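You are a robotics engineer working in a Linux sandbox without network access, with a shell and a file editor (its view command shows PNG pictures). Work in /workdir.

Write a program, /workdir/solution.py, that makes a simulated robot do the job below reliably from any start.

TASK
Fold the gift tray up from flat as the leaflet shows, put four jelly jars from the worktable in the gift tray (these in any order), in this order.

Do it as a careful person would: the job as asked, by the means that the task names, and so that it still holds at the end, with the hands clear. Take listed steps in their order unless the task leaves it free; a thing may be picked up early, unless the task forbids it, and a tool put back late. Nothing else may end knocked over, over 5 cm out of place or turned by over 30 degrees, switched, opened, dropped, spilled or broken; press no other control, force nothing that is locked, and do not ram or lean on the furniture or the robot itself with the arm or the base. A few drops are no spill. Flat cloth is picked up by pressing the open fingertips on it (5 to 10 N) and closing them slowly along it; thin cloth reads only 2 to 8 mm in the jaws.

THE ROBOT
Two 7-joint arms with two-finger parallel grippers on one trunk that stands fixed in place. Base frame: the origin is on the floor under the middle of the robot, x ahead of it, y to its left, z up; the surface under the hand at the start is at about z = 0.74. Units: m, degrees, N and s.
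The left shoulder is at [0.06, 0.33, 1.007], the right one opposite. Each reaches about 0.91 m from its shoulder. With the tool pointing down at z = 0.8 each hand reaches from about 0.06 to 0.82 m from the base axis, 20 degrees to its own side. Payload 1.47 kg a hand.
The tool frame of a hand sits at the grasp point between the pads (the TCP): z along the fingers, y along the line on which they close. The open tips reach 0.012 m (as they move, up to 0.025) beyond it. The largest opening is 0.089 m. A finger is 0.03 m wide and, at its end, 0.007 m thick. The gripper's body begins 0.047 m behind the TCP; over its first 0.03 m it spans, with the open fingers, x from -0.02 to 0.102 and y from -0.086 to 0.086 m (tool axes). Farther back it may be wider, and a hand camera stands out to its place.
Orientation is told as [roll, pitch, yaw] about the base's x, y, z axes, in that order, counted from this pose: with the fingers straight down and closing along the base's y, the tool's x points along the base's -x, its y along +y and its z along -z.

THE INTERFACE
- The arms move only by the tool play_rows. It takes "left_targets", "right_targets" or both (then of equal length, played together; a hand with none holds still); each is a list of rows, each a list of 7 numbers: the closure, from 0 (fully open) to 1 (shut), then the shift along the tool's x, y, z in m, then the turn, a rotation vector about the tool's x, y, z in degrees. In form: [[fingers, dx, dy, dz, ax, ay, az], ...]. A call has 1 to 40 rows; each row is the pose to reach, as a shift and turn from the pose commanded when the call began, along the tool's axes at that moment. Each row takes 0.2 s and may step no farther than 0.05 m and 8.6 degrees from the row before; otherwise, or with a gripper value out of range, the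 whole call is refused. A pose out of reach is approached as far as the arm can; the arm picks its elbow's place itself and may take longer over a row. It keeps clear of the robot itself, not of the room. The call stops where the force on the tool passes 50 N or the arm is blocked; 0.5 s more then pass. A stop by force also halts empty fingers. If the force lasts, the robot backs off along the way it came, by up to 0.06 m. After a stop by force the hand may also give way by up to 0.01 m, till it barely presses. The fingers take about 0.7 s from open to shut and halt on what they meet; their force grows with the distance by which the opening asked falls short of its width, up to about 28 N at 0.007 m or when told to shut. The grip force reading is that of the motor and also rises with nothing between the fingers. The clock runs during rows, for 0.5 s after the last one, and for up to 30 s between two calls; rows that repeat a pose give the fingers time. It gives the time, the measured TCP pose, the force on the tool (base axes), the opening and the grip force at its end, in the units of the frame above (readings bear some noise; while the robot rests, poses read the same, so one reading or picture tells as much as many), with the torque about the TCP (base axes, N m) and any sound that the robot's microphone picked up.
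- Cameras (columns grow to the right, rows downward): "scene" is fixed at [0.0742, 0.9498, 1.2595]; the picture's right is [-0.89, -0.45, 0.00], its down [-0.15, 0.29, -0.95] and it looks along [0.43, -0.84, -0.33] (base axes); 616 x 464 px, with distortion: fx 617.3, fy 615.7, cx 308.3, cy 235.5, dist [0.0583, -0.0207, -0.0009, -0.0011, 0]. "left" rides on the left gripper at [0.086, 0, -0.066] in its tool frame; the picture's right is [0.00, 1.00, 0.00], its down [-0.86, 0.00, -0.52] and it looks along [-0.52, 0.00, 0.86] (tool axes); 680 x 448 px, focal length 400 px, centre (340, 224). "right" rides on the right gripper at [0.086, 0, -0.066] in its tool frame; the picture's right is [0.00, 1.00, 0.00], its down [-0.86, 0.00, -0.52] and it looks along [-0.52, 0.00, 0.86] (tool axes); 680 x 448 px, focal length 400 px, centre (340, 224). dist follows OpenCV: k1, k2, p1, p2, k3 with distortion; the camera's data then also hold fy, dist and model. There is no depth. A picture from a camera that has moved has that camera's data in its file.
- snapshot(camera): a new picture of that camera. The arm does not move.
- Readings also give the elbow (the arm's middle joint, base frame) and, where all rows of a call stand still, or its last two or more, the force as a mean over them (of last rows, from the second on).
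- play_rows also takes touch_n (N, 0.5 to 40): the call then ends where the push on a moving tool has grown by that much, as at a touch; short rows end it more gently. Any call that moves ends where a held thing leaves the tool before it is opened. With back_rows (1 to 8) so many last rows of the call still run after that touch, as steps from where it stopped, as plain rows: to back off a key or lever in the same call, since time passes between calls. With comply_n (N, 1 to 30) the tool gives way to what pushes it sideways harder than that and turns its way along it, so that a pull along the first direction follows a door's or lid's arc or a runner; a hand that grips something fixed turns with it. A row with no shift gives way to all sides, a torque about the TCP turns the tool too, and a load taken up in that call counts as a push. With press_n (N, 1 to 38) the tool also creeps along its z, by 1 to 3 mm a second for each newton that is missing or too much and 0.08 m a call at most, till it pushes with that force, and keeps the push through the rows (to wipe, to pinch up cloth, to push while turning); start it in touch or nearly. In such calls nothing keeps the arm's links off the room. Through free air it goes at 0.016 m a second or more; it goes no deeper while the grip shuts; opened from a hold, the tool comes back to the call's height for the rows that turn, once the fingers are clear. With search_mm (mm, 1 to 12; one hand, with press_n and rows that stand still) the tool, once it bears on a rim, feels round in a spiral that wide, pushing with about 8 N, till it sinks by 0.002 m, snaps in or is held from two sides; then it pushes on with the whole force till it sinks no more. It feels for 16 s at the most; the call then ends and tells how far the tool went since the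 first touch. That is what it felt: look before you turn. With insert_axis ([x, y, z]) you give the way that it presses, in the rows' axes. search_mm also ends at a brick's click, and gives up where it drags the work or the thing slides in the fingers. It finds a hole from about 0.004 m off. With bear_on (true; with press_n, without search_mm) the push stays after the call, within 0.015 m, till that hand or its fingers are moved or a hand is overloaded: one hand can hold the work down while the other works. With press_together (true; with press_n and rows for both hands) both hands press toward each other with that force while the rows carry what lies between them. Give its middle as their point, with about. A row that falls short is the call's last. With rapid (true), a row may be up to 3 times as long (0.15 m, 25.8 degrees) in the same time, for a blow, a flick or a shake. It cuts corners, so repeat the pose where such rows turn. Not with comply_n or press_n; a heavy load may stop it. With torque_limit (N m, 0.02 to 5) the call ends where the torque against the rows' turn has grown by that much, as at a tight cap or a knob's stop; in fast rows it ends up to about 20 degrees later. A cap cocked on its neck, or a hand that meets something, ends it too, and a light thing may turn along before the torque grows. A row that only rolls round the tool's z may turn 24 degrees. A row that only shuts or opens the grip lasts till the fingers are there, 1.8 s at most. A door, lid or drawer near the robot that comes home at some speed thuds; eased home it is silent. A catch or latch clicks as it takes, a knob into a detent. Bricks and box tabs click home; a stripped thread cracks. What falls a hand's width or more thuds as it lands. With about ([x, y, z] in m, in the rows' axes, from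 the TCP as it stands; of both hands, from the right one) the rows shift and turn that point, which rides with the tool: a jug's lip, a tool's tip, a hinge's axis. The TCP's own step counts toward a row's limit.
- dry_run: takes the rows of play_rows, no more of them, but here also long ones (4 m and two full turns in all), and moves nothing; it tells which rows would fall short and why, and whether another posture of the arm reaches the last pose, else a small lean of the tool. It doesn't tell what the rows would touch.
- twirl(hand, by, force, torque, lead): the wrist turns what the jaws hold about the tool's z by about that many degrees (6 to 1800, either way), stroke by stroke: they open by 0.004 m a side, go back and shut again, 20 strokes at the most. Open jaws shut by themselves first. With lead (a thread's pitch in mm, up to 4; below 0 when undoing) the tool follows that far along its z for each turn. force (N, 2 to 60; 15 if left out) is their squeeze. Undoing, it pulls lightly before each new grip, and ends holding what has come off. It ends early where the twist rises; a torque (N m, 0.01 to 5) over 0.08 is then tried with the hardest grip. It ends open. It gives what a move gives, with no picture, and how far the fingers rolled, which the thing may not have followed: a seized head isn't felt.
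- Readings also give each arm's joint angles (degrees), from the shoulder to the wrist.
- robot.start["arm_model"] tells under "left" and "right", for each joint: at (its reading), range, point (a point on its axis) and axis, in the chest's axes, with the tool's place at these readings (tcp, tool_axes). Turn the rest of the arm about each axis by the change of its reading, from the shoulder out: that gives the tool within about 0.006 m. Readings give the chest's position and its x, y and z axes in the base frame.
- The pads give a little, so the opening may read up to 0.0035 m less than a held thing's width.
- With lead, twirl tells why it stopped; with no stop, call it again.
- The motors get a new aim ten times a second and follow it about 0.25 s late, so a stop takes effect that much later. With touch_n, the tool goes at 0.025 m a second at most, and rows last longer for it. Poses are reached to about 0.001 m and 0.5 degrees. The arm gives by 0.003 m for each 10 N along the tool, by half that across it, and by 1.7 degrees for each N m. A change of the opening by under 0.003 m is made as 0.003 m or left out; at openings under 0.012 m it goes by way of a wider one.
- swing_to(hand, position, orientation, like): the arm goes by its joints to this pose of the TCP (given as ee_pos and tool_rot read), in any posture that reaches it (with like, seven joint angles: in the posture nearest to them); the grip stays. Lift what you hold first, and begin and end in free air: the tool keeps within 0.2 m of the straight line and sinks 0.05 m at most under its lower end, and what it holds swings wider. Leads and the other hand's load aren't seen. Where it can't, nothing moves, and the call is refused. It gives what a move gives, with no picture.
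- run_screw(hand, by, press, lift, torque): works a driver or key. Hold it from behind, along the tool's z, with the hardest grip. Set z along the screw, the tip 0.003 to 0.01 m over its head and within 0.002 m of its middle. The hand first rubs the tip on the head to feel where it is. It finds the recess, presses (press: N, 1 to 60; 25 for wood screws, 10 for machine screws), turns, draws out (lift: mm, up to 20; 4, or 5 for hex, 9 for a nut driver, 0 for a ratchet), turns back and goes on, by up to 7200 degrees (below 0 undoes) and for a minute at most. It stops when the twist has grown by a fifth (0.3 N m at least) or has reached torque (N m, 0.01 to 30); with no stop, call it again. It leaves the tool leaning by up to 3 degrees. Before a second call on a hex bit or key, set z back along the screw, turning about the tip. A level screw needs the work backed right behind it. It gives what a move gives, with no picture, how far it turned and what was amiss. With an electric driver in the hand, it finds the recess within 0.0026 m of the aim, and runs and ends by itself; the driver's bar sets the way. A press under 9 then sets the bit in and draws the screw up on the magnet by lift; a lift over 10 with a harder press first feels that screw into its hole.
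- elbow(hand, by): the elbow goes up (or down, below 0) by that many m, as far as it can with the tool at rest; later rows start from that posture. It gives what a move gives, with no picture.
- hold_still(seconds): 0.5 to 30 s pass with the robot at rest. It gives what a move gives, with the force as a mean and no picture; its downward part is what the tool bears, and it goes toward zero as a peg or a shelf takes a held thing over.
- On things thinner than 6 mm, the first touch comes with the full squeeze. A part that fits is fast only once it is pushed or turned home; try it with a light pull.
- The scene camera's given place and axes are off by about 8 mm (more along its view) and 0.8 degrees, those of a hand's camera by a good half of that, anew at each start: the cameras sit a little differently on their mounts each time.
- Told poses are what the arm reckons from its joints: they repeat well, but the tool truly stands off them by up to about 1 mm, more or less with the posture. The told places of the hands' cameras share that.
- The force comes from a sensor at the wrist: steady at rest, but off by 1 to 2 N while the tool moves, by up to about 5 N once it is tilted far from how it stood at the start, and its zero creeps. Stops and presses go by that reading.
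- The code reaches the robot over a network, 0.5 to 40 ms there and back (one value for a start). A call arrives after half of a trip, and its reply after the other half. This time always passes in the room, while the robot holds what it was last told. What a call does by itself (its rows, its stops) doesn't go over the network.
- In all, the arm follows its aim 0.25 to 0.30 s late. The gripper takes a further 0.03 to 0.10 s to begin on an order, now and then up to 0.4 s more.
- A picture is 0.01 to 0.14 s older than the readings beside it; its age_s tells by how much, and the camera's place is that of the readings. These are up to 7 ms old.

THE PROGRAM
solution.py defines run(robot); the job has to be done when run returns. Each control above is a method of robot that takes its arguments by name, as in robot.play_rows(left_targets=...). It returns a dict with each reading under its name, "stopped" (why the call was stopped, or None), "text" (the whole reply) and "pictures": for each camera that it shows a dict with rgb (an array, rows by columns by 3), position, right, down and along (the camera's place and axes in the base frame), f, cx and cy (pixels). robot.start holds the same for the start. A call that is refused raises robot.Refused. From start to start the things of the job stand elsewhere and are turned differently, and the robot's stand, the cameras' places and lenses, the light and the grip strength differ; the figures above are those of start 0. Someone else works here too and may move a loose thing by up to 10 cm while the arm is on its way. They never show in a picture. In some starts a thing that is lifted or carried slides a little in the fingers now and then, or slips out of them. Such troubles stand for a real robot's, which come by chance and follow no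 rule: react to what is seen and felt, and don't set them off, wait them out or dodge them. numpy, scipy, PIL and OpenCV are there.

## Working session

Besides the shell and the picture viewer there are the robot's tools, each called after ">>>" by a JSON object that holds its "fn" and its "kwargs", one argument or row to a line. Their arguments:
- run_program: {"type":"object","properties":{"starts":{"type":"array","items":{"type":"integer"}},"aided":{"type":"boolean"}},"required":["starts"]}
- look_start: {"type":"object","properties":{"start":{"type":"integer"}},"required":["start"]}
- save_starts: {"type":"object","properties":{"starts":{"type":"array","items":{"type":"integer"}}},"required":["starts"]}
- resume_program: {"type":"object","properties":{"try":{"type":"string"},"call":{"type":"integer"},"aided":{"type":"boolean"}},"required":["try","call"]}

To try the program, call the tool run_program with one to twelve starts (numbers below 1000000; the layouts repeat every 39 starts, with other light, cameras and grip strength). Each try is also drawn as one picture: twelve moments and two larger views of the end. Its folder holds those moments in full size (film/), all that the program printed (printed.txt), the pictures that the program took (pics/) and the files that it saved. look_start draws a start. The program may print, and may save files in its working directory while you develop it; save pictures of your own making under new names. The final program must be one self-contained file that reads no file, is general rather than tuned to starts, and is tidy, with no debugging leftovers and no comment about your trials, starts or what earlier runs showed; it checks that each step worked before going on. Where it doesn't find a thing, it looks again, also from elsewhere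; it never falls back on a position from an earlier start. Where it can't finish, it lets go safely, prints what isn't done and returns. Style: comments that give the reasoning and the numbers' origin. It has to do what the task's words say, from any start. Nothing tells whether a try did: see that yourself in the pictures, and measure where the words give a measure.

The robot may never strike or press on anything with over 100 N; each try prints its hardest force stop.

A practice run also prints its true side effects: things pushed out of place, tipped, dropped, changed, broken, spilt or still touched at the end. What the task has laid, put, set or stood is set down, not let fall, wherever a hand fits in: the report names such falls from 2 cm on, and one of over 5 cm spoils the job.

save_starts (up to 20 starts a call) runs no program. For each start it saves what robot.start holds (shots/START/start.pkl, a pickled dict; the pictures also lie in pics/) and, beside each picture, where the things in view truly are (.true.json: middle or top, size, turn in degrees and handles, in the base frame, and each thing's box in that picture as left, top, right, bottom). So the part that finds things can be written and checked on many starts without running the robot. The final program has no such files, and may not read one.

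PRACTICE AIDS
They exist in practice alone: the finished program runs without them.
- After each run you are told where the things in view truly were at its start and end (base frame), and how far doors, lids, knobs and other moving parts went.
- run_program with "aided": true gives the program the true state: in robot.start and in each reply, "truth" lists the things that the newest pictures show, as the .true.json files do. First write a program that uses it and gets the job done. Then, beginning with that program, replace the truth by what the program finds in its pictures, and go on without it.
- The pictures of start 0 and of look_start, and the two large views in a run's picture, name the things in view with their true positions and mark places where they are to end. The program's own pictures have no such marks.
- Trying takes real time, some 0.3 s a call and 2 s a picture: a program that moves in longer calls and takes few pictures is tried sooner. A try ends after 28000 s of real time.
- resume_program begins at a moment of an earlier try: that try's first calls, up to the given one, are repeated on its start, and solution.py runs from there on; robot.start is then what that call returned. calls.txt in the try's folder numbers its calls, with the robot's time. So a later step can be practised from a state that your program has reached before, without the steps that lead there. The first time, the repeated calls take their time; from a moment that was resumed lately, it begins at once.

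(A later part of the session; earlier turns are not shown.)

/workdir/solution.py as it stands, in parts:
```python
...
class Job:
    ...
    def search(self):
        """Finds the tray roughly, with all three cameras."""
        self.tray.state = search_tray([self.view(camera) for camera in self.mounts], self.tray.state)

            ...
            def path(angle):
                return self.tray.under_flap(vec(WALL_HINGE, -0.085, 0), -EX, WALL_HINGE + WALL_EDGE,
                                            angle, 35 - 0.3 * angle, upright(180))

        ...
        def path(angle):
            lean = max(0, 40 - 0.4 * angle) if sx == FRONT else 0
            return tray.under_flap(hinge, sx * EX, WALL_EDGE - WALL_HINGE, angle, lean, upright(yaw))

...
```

View /workdir/dev/repick_5004.png

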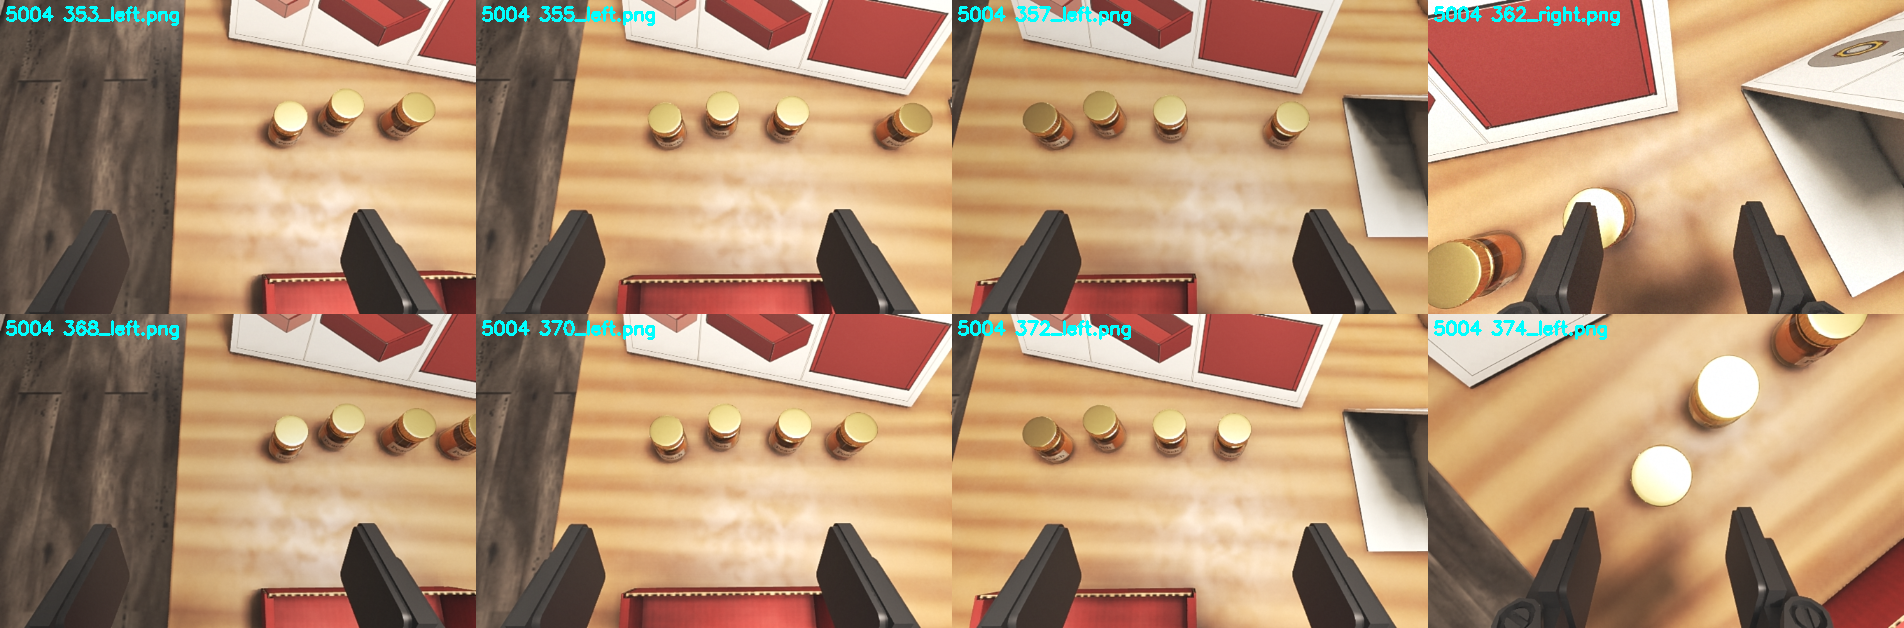

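View /workdir/dev/repick_5009.png

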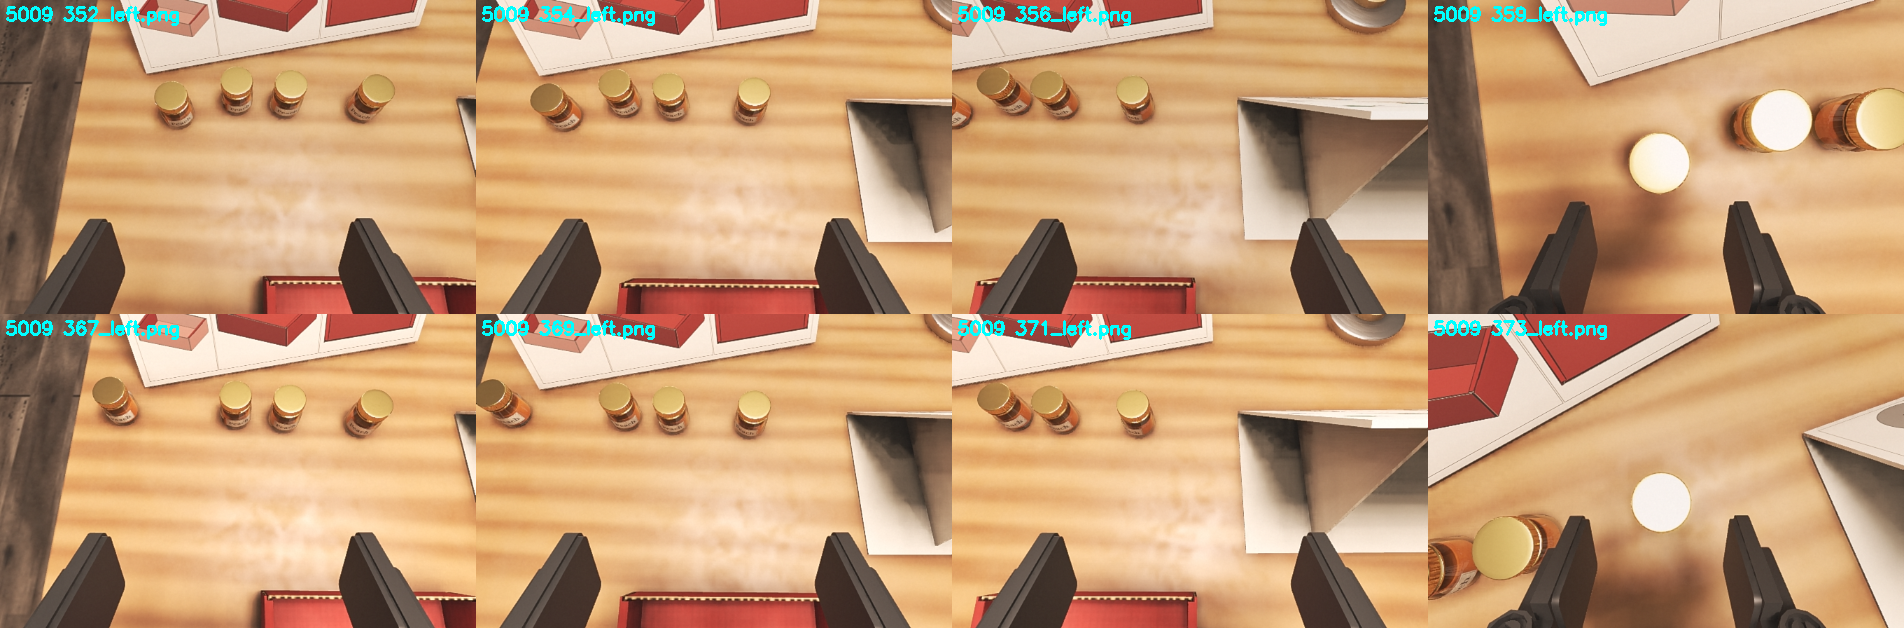

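View /workdir/dev/repick_5010.png

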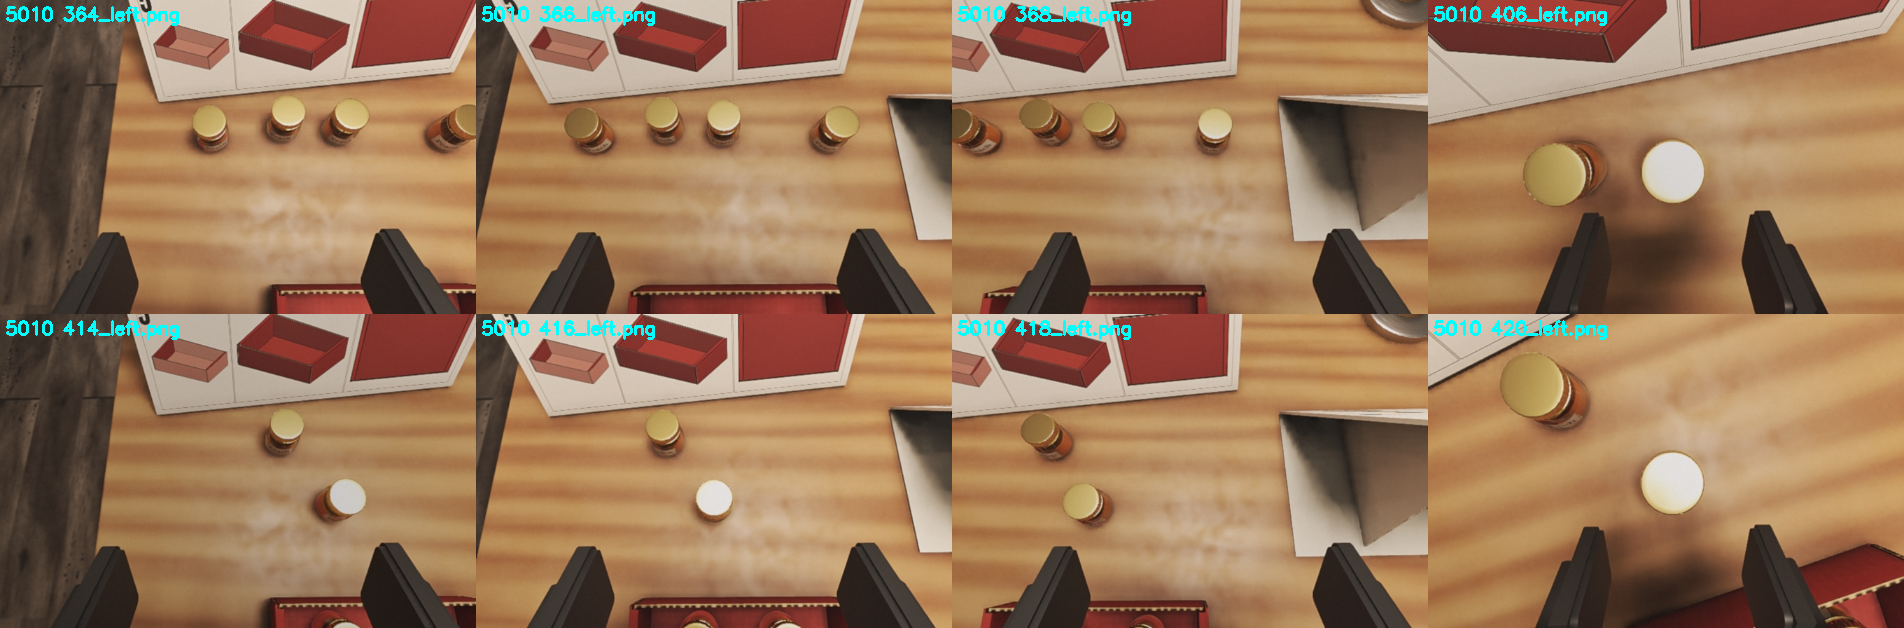

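```bash
cd /workdir && sed -n 889,1166p solution.py
```

```text
    def slide(self, hand, setback, slack):
        """Brings the tray square to the table's edge, with its middle `setback` behind it.

        The tray lags a little behind the fingers, so this may take a few rounds.
        """
        for _ in range(8):
            self.look(hand)
            state = self.tray.state
            askew = END_EDGE * np.radians(abs(state['turn'] - self.edge[1]))
            if max(abs(self.behind_edge(self.tray.origin) - setback), askew, abs(state['y'] - WORK_Y) / 4) < slack:
                return
            if SIDE[hand] * state['y'] > -0.05:
                self.drag(hand, setback)
            else:
                self.park(hand)
                self.drag(OTHER[hand], setback)
                self.park(OTHER[hand])
        raise Unfinished('the tray does not slide into place')

    def hold(self, hand, x, y, opening, force):
        """Presses the card down with one hand, which stays there. False if it couldn't land."""
        if not self.land(hand, x, y, opening):
            return False
        self.holder = hand
        self.arms.move(hand, *STILL, press_n=3)
        self.arms.move(hand, *STILL, press_n=force, bear_on=True)
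        # The bent arm pushes sideways too; going along with that, at 2.5 N a mm, frees the grip on the table.
        give = self.arms.force(hand) * (1, 1, 0) / 2500
        self.arms.move(hand, shifted(self.arms.aim[hand], give), *STILL, press_n=force, bear_on=True)
        return True

    def let_go(self):
        if self.holder:
            hand, self.holder = self.holder, None
            self.arms.ease_off(hand)
            self.arms.rise(hand, 0.09)

    def at_edge(self, sy=0):
        """Whether the tray lies safely at the table's edge, with the strip of end `sy` well over it."""
        corner = self.tray.to_room(vec(-END_HALF_WIDTH, sy * END_EDGE, 0))
        return (0.018 < self.behind_edge(self.tray.origin) < 0.048
                and abs(self.tray.state['y'] - WORK_Y) < 0.04 and abs(self.tray.state['turn'] - self.edge[1]) < 6
                and (not sy or self.behind_edge(corner) < -0.02))

    def secure(self, worker, yaw, force, overhang=0, spot=0.003, opening=0.0):
        """Has the other hand hold the tray down at the table's edge, and the worker look at it.

        The holder presses with `force` at X = `spot`, on its own half of the tray.
        `overhang` names an end whose strip has to be over the edge.
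        """
        holder = OTHER[worker]
        spot = vec(spot, 0.062 * SIDE[holder], 0)
        if self.holder != holder or self.arms.force(holder)[2] < force / 2:     # a force stop ends the press
            self.let_go()
        if self.holder is None or self.facing[worker] != yaw:
            self.park(worker, yaw)
        for _ in range(4):
            if self.holder is None:
                if self.facing[holder] == 0:
                    self.park(holder, 180)
                self.slide(holder, SETBACK, 0.005)
                if not self.hold(holder, *spot[:2], opening, force):
                    continue
            if self.seen_by != worker:
                self.look(worker)
            astray = self.tray.from_room(self.arms.pose(holder)[0]) - spot
            if self.at_edge(overhang) and np.hypot(*astray[:2]) < 0.015:
                return
            self.let_go()
            self.park(worker)
        raise Unfinished('the tray does not stay in place')

    def approach(self, hand, pose, beside):
        """Comes down from over the walls at `beside` (tray axes) from the pose, and moves in."""
        beside = shifted(pose, self.tray.axes @ beside)
        self.arms.travel(hand, shifted(beside, 0.08 * EZ))
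        return self.arms.move(hand, beside, touch_n=10) and self.arms.move(hand, pose)

    # ---- folding

    def prepare(self):
        """Finds the blank, draws it toward the table's edge and calibrates both hand cameras."""
        self.search()
        for hand in SIDE:
            self.park(hand, 180)
        hand = 'left' if self.tray.state['y'] > -0.03 else 'right'
        views = []
        for height in (0.24, 0.3, 0.36):
            if self.edge is None:
                views.append(self.view_from(hand, self.facing[hand], height))
                self.measure_edge(views)
        if self.edge is None:
            raise Unfinished("the table's edge is not to be seen")
        self.slide(hand, SETBACK + 0.02, 0.015)
        for hand in (hand, OTHER[hand]):
            self.calibrate(hand)
            self.park(hand)
        # The blank now hides the edge in the middle, but the waiting hands see it on both sides.
        self.measure_edge(views + [self.view(hand) for hand in SIDE])

    def crease_back_wall(self):
        """Starts the back wall's crease, as no finger gets under that wall on the table.

        The left hand pins the wall and the right lifts the rest of the blank by its front edge.
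        """
        wall = 'wall', BACK
        for lift in (62, 72, 80):
            self.secure('right', 180, 25, spot=0.092, opening=OPEN)

            def path(angle):
                return self.tray.under_flap(vec(WALL_HINGE, -0.085, 0), -EX, WALL_HINGE + WALL_EDGE,
                                            angle, 35 - 0.3 * angle, upright(180))

            if self.approach('right', path(-3), -0.015 * EX):
                self.arms.move('right', *sweep(path, -3, lift, 4), step=0.02)
                self.arms.wait(10)
                self.arms.move('right', *sweep(path, lift, 25, 4), step=0.02)
                self.arms.travel('right', shifted(path(25), -0.02 * EX), shifted(path(25), vec(-0.03, 0, 0.04)))
            self.let_go()
            self.park('right')
            self.tray.state[wall] = 0.4 * lift
            self.look('left', {wall: range(0, 60, 2)})
            if self.tray.state[wall] > 20:      # its edge is then 18 mm up: room for a fingertip
                return
        raise Unfinished('the back wall takes no crease')

    def fold_wall(self, sx):
        """Bends a long wall over the base with the right hand, till it stays upright."""
        wall, tray, arms = ('wall', sx), self.tray, self.arms
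        yaw = 180 if sx == FRONT else 0         # keeps the camera on the inner side, off the table
        hinge = vec(sx * WALL_HINGE, -0.06, 0)

        def path(angle):
            lean = max(0, 40 - 0.4 * angle) if sx == FRONT else 0
            return tray.under_flap(hinge, sx * EX, WALL_EDGE - WALL_HINGE, angle, lean, upright(yaw))

        def felt():
            """The wall's angle, from where the finger's corner is: the arm gives under the load."""
            place, axes = arms.pose('right')
            corner = place + axes @ vec(-HALF_FINGER * np.sign(upright(yaw)[0, 0] * sx), 0, tip_length(0))
            out, _, up = (tray.from_room(corner) - hinge - CARD / 2 * EZ) * (sx, 1, 1)
            return np.degrees(np.arctan2(up, out) + np.arcsin(CARD / 2 / np.hypot(up, out)))

        # From above, a low wall can look just like a steep one, so each sweep begins as low as it
        # can: under the overhanging front wall, or with the fingertip just clear of the table.
        start, bend = -10 if sx == FRONT else 18, 91 / KEPT
        # The first bend is the stiffest and shifts the tray, so it is measured again before the rest.
        for fresh in [True] + 5 * [False]:
            self.secure('right', yaw, FIRM_HOLD)
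            asked = 135
            if self.approach('right', path(start), sx * 0.015 * EX):
                arms.move('right', *sweep(path, start, asked))
                if not fresh:
                    # From about 138 degrees the ears drag on the end panels; 35 N is well under a force stop.
                    while bend - felt() > 0.7 and asked < 185 and np.linalg.norm(arms.force('right')) < 35:
                        asked += min(10, 1.3 * (bend - felt()))
                        arms.move('right', path(asked))
                    arms.wait(25)
                arms.move('right', *sweep(path, asked, 50 if fresh else 75))
                tray.state[wall] = 60 if fresh else 95
            self.look('right', {wall: range(start, 130, 2)}, {('ear', sx, -1): range(-70, 10, 3)})
            tray.state['ear', sx, 1] = tray.state['ear', sx, -1]    # out of sight, but bent alike
            # Folding the ears takes about 4 degrees off again, and the ends need 84.
            if tray.state[wall] > 88.5:
                return
            if not fresh:
                bend = min(168, bend + (91 - tray.state[wall]) / KEPT)
        raise Unfinished('a long wall does not stay up')

    def fold_ear(self, hand, sx):
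        """Turns an ear in, far past square, till it stays across the tray's end."""
        ear, sy = ('ear', sx, SIDE[hand]), SIDE[hand]

        def path(angle):
            return self.tray.behind_ear(sx, sy, angle)

        bend = 90 / KEPT
        for _ in range(4):
            self.secure(hand, 0, LIGHT_HOLD)
            start = self.tray.state[ear] - 15
            if self.approach(hand, path(start), np.zeros(3)):
                self.arms.move(hand, *sweep(path, start, bend, 8))
                self.arms.wait(20)
                self.arms.move(hand, *sweep(path, bend, 75, 8))
                self.tray.state[ear] = KEPT * bend
            self.look(hand, {('wall', sx): range(70, 110, 2)}, {ear: range(-70, 130, 3)})
            if self.tray.state[ear] > 80:       # the outer wall pushes it the rest of the way
                return
            bend = min(168, bend + 10)
        raise Unfinished('an ear does not stay in')

    def raise_end(self, hand):
        """Stands an end's outer wall up and bends its top inward, so that both stay half folded."""
        sy, tray, arms = SIDE[hand], self.tray, self.arms
        # The finger passes in front of the table's edge: 3 mm for its wider links, and 8 mm of room.
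        x_start = -self.behind_edge(tray.to_room(vec(0, sy * END_EDGE, 0))) - HALF_FINGER - 0.011

        def path(angle):
            return tray.under_end(sy, x_start, angle)

        if self.approach(hand, path(-3), sy * 0.015 * EY):
            arms.move(hand, *sweep(path, -3, 92, 4), *sweep(path, 92, 180, 4))
            arms.wait(15)
            arms.move(hand, *sweep(path, 180, 92), shifted(path(92), tray.axes @ vec(0, sy * 0.05, 0.02)))
            tray.state.update({('outer', sy): KEPT * 88, ('top', sy): KEPT * 80, ('inner', sy): 2})
        arms.rise(hand, 0.13)

    def roll_end(self, hand):
        """Rolls a half-folded end over the ears and pinches it shut between the jaws."""
        sy, tray, arms = SIDE[hand], self.tray, self.arms
        # The jaws come in from outside round the slanting strip, and the inner pad bears down on it ...
        arms.travel(hand, *(tray.pad(INNER, sy, 0, 0.165, z, 45, 0.055) for z in (0.13, 0.088)))
        way = [tray.pad(INNER, sy, 0, out, z, 45, 0.055)
               for out, z in ((0.125, 0.088), (0.1, 0.089), (0.086, 0.084), (0.075, 0.074))]
        arms.move(hand, *way, step=0.008, turn=4)
        # ... then the outer pad keeps the outer wall upright while the hand stands up, sinks and shuts.
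        # The tabs scrape over the base; low down, the jaws have the leverage for that.
        for out, z, lean, opening in ((0.114, 0.036, 34, 0.051), (0.114, 0.036, 22, 0.047),
                                      (0.114, 0.036, 10, 0.043), (0.114, 0.034, 0, 0.04),
                                      (0.113, 0.024, 0, 0.036), (0.112, 0.012, 0, 0.032),
                                      (0.111, 0.008, 0, 0.022), (0.1105, 0.008, 0, 0.015),
                                      (0.11, 0.008, 0, 0.009)):
            if not arms.move(hand, tray.pad(OUTER, sy, 0, out, z, lean, opening), step=0.008, turn=4):
                break
        else:
            arms.move(hand, Pose(opening=0.0), *STILL * 4)
        pinched = abs(arms.opening(hand) - 3 * CARD) < 0.003    # outer wall, ear and inner wall
        arms.move(hand, Pose(opening=arms.opening(hand) + 0.018), Pose())
        arms.rise(hand, 0.1)
        return pinched

    def press_tabs(self, hand):
        """Presses on a rolled end's top, over the inner wall, which sends its tabs into the slots."""
        sy, arms = SIDE[hand], self.arms
        arms.travel(hand, self.tray.tip(vec(0, sy * 0.101, 0.085), upright(0)))
        arms.move(hand, self.tray.tip(vec(0, sy * 0.101, 0.061), upright(0)), touch_n=8)
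        for force in (15, 24):      # more than that slides off the narrow top
            arms.move(hand, *STILL, *STILL, press_n=force)
        arms.ease_off(hand)

    def fold_end(self, hand):
        """Closes one end of the tray, going on each time from the state that it is seen in."""
        sy = SIDE[hand]
        outer, top, inner = ((name, sy) for name in END_PANELS)
        closed = {hinge: FOLDED[hinge] for hinge in (outer, top, inner)}
        clicks, presses = self.arms.clicks, 0
        for _ in range(8):
            flat, pinched = self.tray.state[outer] < 25, False
            self.secure(hand, 0, LIGHT_HOLD, overhang=sy if flat else 0)
            if flat:
                self.raise_end(hand)
            else:
                pinched = self.roll_end(hand)
                self.tray.state.update(closed)
            if pinched:
                self.press_tabs(hand)
                presses += 1
            self.look(hand, {outer: range(0, 96, 3)}, {top: range(0, 91, 15), inner: range(-15, 110, 3)})
            # Unlocked, it springs back to about 55. Each tab clicks; if that wasn't heard, it is done over.
            if pinched and self.tray.state[outer] > 80 and (self.arms.clicks >= clicks + 2 or presses > 2):
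                self.tray.state.update(closed)
                return
        raise Unfinished(f'the {hand} end does not close')

    def fold_walls(self):
        self.crease_back_wall()
        for sx in (FRONT, BACK):
            self.fold_wall(sx)

    def fold_ears(self):
        for hand in ('right', 'left'):
            for sx in (BACK, FRONT):
                self.fold_ear(hand, sx)

    def fold_ends(self):
        for hand in ('left', 'right'):
            self.fold_end(hand)
```

```bash
cd /workdir && for d in runs/053_start50*; do echo -n "${d: -4} "; awk '{c=$4; s=s (c=="snapshot"?"S":c=="play_rows"?".":c=="swing_to"?"w":c=="hold_still"?"H":"?")} END{sub(/w\.S\.S\.\.\.\.\.\.+S\.S\.\.S\.S\.S.*/,"|jars",s); print s}' $d/calls.txt; done
```

```text
5000 SSS.w.w.S.S.S......S.S.S.S.S.S.S.w.S.S.S.S.S.S.wSS..S.S......S.S.....S....H......S..S.S......S.S.....S.......S.......H...S.w.......S.........H...S....H...S....H...S...w.w.S.S......S.S.....S....H...S....H...S.....H...S....................S...w.w.S.S.....S.....H...S....................S....|jars
5001 SSS.w.w.S.S.S......S.S.S.S.S.S.S.w.S.S.S.S.S.S.wSS..S.S......S.S.....S....H......S..S.S.....S.......S.......H...S.w.......S.........H...S....H...S....H...S...w.w.S.S......S.S.....S....H...S....H...S.....H...S.....................S...w.w.S.S.....S.....H...S...............S....................S....|jars
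5002 SSS.w.w.S.S.S......S.S.S.S.S.S.S.w.S.S.S.S.S.S.wSS..S.S......S.S.....S....H......S..S.S.....S.......S.......H...S.w.......S..........H...S....H...S....H...S...w.w.S.S......S.S......S.S.....S....H...S....H...S.....H...S....................S...w.w.S.S.....S.....H...S.....................S....|jars
5003 SSS.w.w.S.S.S......S.S.S.S.S.S.S.w.S.S.S.S.S.S.wSS..S.S......S.S.....S....H......S..S.S......S.S.....S.......S.......H...S.w.......S.........H...S....H...S....H...S...w.w.S.S......S.S.....S....H...S....H...S.....H...S....................S...w.w.S.S.....S.....H...S....................S....|jars
5004 SSS.w.w.S.S.S........S.S......S.S.S.S.S.S.S..S.S.S.S.S.S.wSS..S.S......S.S.....S....H......S..S.S.....S.......S.......H...S.w.......S.........H...S....H...S....H...S...w.w.S.S......S.S.....S....H...S....H...S.....H...S.....................S...w.w.S.S.....S.....H...S....................S....|jars
5005 SSS.w.w.S.S.S.......S.S.S.S.S.S.S.w.S.S.S.S.S.S.wSS..S.S......S.S.....S....H.....w.S..S.S......S.S......S.S.....S.......S.......H...S.w.......S.........H...S....H...S....H...S...w.w.S.S......S.S.....S....H...S....H...S.....H...S....................S...w.w.S.S.....S.....H...S....................S....|jars
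5006 SSS.w.w.S.S.S.......S.S.S.S.S.S.S..S.S.S.S.S.S.wSS..S.S......S.S.....S....H.....w.S..S.S......S.S.....S.......S.......H...S.w.......S.........H...S....H...S....H...S...w.w.S.S......S.S.....S....H...S....H...S.....H...S....................S...w.w.S.S.....S.....H...S....................S....|jars
5007 SSS.w.w.S.S.S.......S.S.S.S.S.S.S..S.S.S.S.S.S.wSS.w.S.S......S.S.....S....H......S..S.S......S.S.....S.......S.......H...S.w.......S.........H...S....H...S....H...S...w.w.S.S......S.S.....S....H...S....H...S.....H...S....................S...w.w.S.S.....S.....H...S....................S....|jars
5008 SSS.w.w.S.S.S......S.S.S.S.S.S.S.w.S.S.S.S.S.S.wSS..S.S......S.S.....S....H......S..S.S......S.S.....S.......S.......H...S.w.......S.........H...S....H...S....H...S...w.w.S.S......S.S.....S....H...S....H...S.....H...S.....................S...w.w.S.S.....S.....H...S....................S....|jars
5009 SSS.w.w.S.S.S.......S.S.S.S.S.S.S..S.S.S.S.S.S.wSS..S.S......S.S.....S....H......S..S.S......S.S.....S.......S........H...S.w.......S.........H...S....H...S....H...S...w.w.S.S......S.S.....S....H...S....H...S.....H...S....................S...w.w.S.S.....S.....H...S....................S....|jars
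5010 SSS.w.w.S.S.S........S.S......S.S.S.S.S.S.S..S.S.S.S.S.S.wSS..S.S......S.S.....S....H......S..S.S......S.S.....S.......S.......H...S.w.......S.........H...S....H...S....H...S...w.w.S.S......S.S.....S....H...S....H...S.....H...S....................S...w.w.S.S.....S.....H...S.....................S....|jars
5011 SSS.w.w.S.S.S.......S.S......S.S.S.S.S.S.S.w.S.S.S.S.S.S.wSS..S.S......S.S.....S....H.....w.S..S.S......S.S.....S.......S.......H...S.w.......S.........H...S....H...S....H...S...w.w.S.S......S.S.....S....H...S....H...S.....H...S....................S...w.w.S.S.....S.....H...S...............S....................S....|jars
```

```bash
cd /workdir && python3 - <<'E'
import re,glob,cv2,numpy as np,os
rows=[]
for s in (5001,5011):
    c=[l.split() for l in open(f'runs/053_start{s}/calls.txt')]
    st=''.join({'snapshot':'S','play_rows':'.','swing_to':'w','hold_still':'H'}.get(x[3],'?') for x in c)
    m=re.search(r'S\.{15}S\.{20}S',st)
    pics=sorted(glob.glob(f'runs/053_start{s}/pics/*.png'))
    off=len(pics)-st.count('S'); n0=st[:m.start()].count('S')
    ims=[]
    for p in pics[off+n0:off+n0+3]:
        im=cv2.resize(cv2.imread(p),(612,403)); cv2.putText(im,f'{s} '+os.path.basename(p),(5,20),0,0.6,(255,255,0),2); ims.append(im)
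    rows.append(np.hstack(ims))
cv2.imwrite('dev/reroll.png',np.vstack(rows))
E
md5sum solution.py; wc -c runs/053_start50*/printed.txt
```

```text
244f785437c363a30d97dc754e7d8188  solution.py
0 runs/053_start5000/printed.txt
0 runs/053_start5001/printed.txt
0 runs/053_start5002/printed.txt
0 runs/053_start5003/printed.txt
0 runs/053_start5004/printed.txt
0 runs/053_start5005/printed.txt
0 runs/053_start5006/printed.txt
0 runs/053_start5007/printed.txt
0 runs/053_start5008/printed.txt
0 runs/053_start5009/printed.txt
0 runs/053_start5010/printed.txt
0 runs/053_start5011/printed.txt
0 total
```

View /workdir/dev/reroll.png

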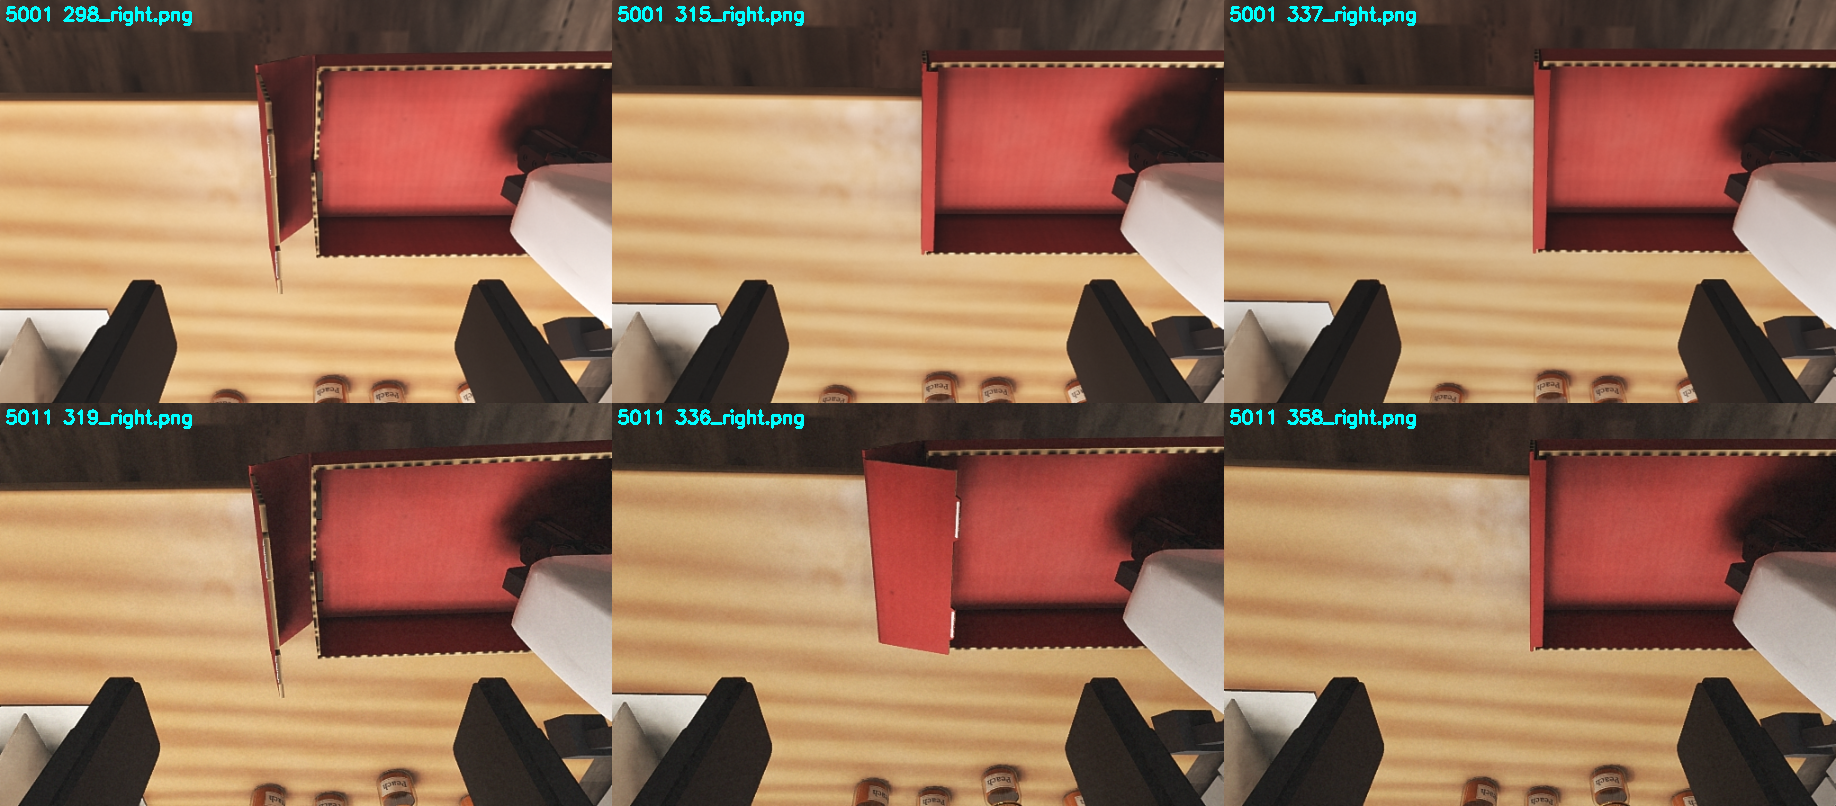

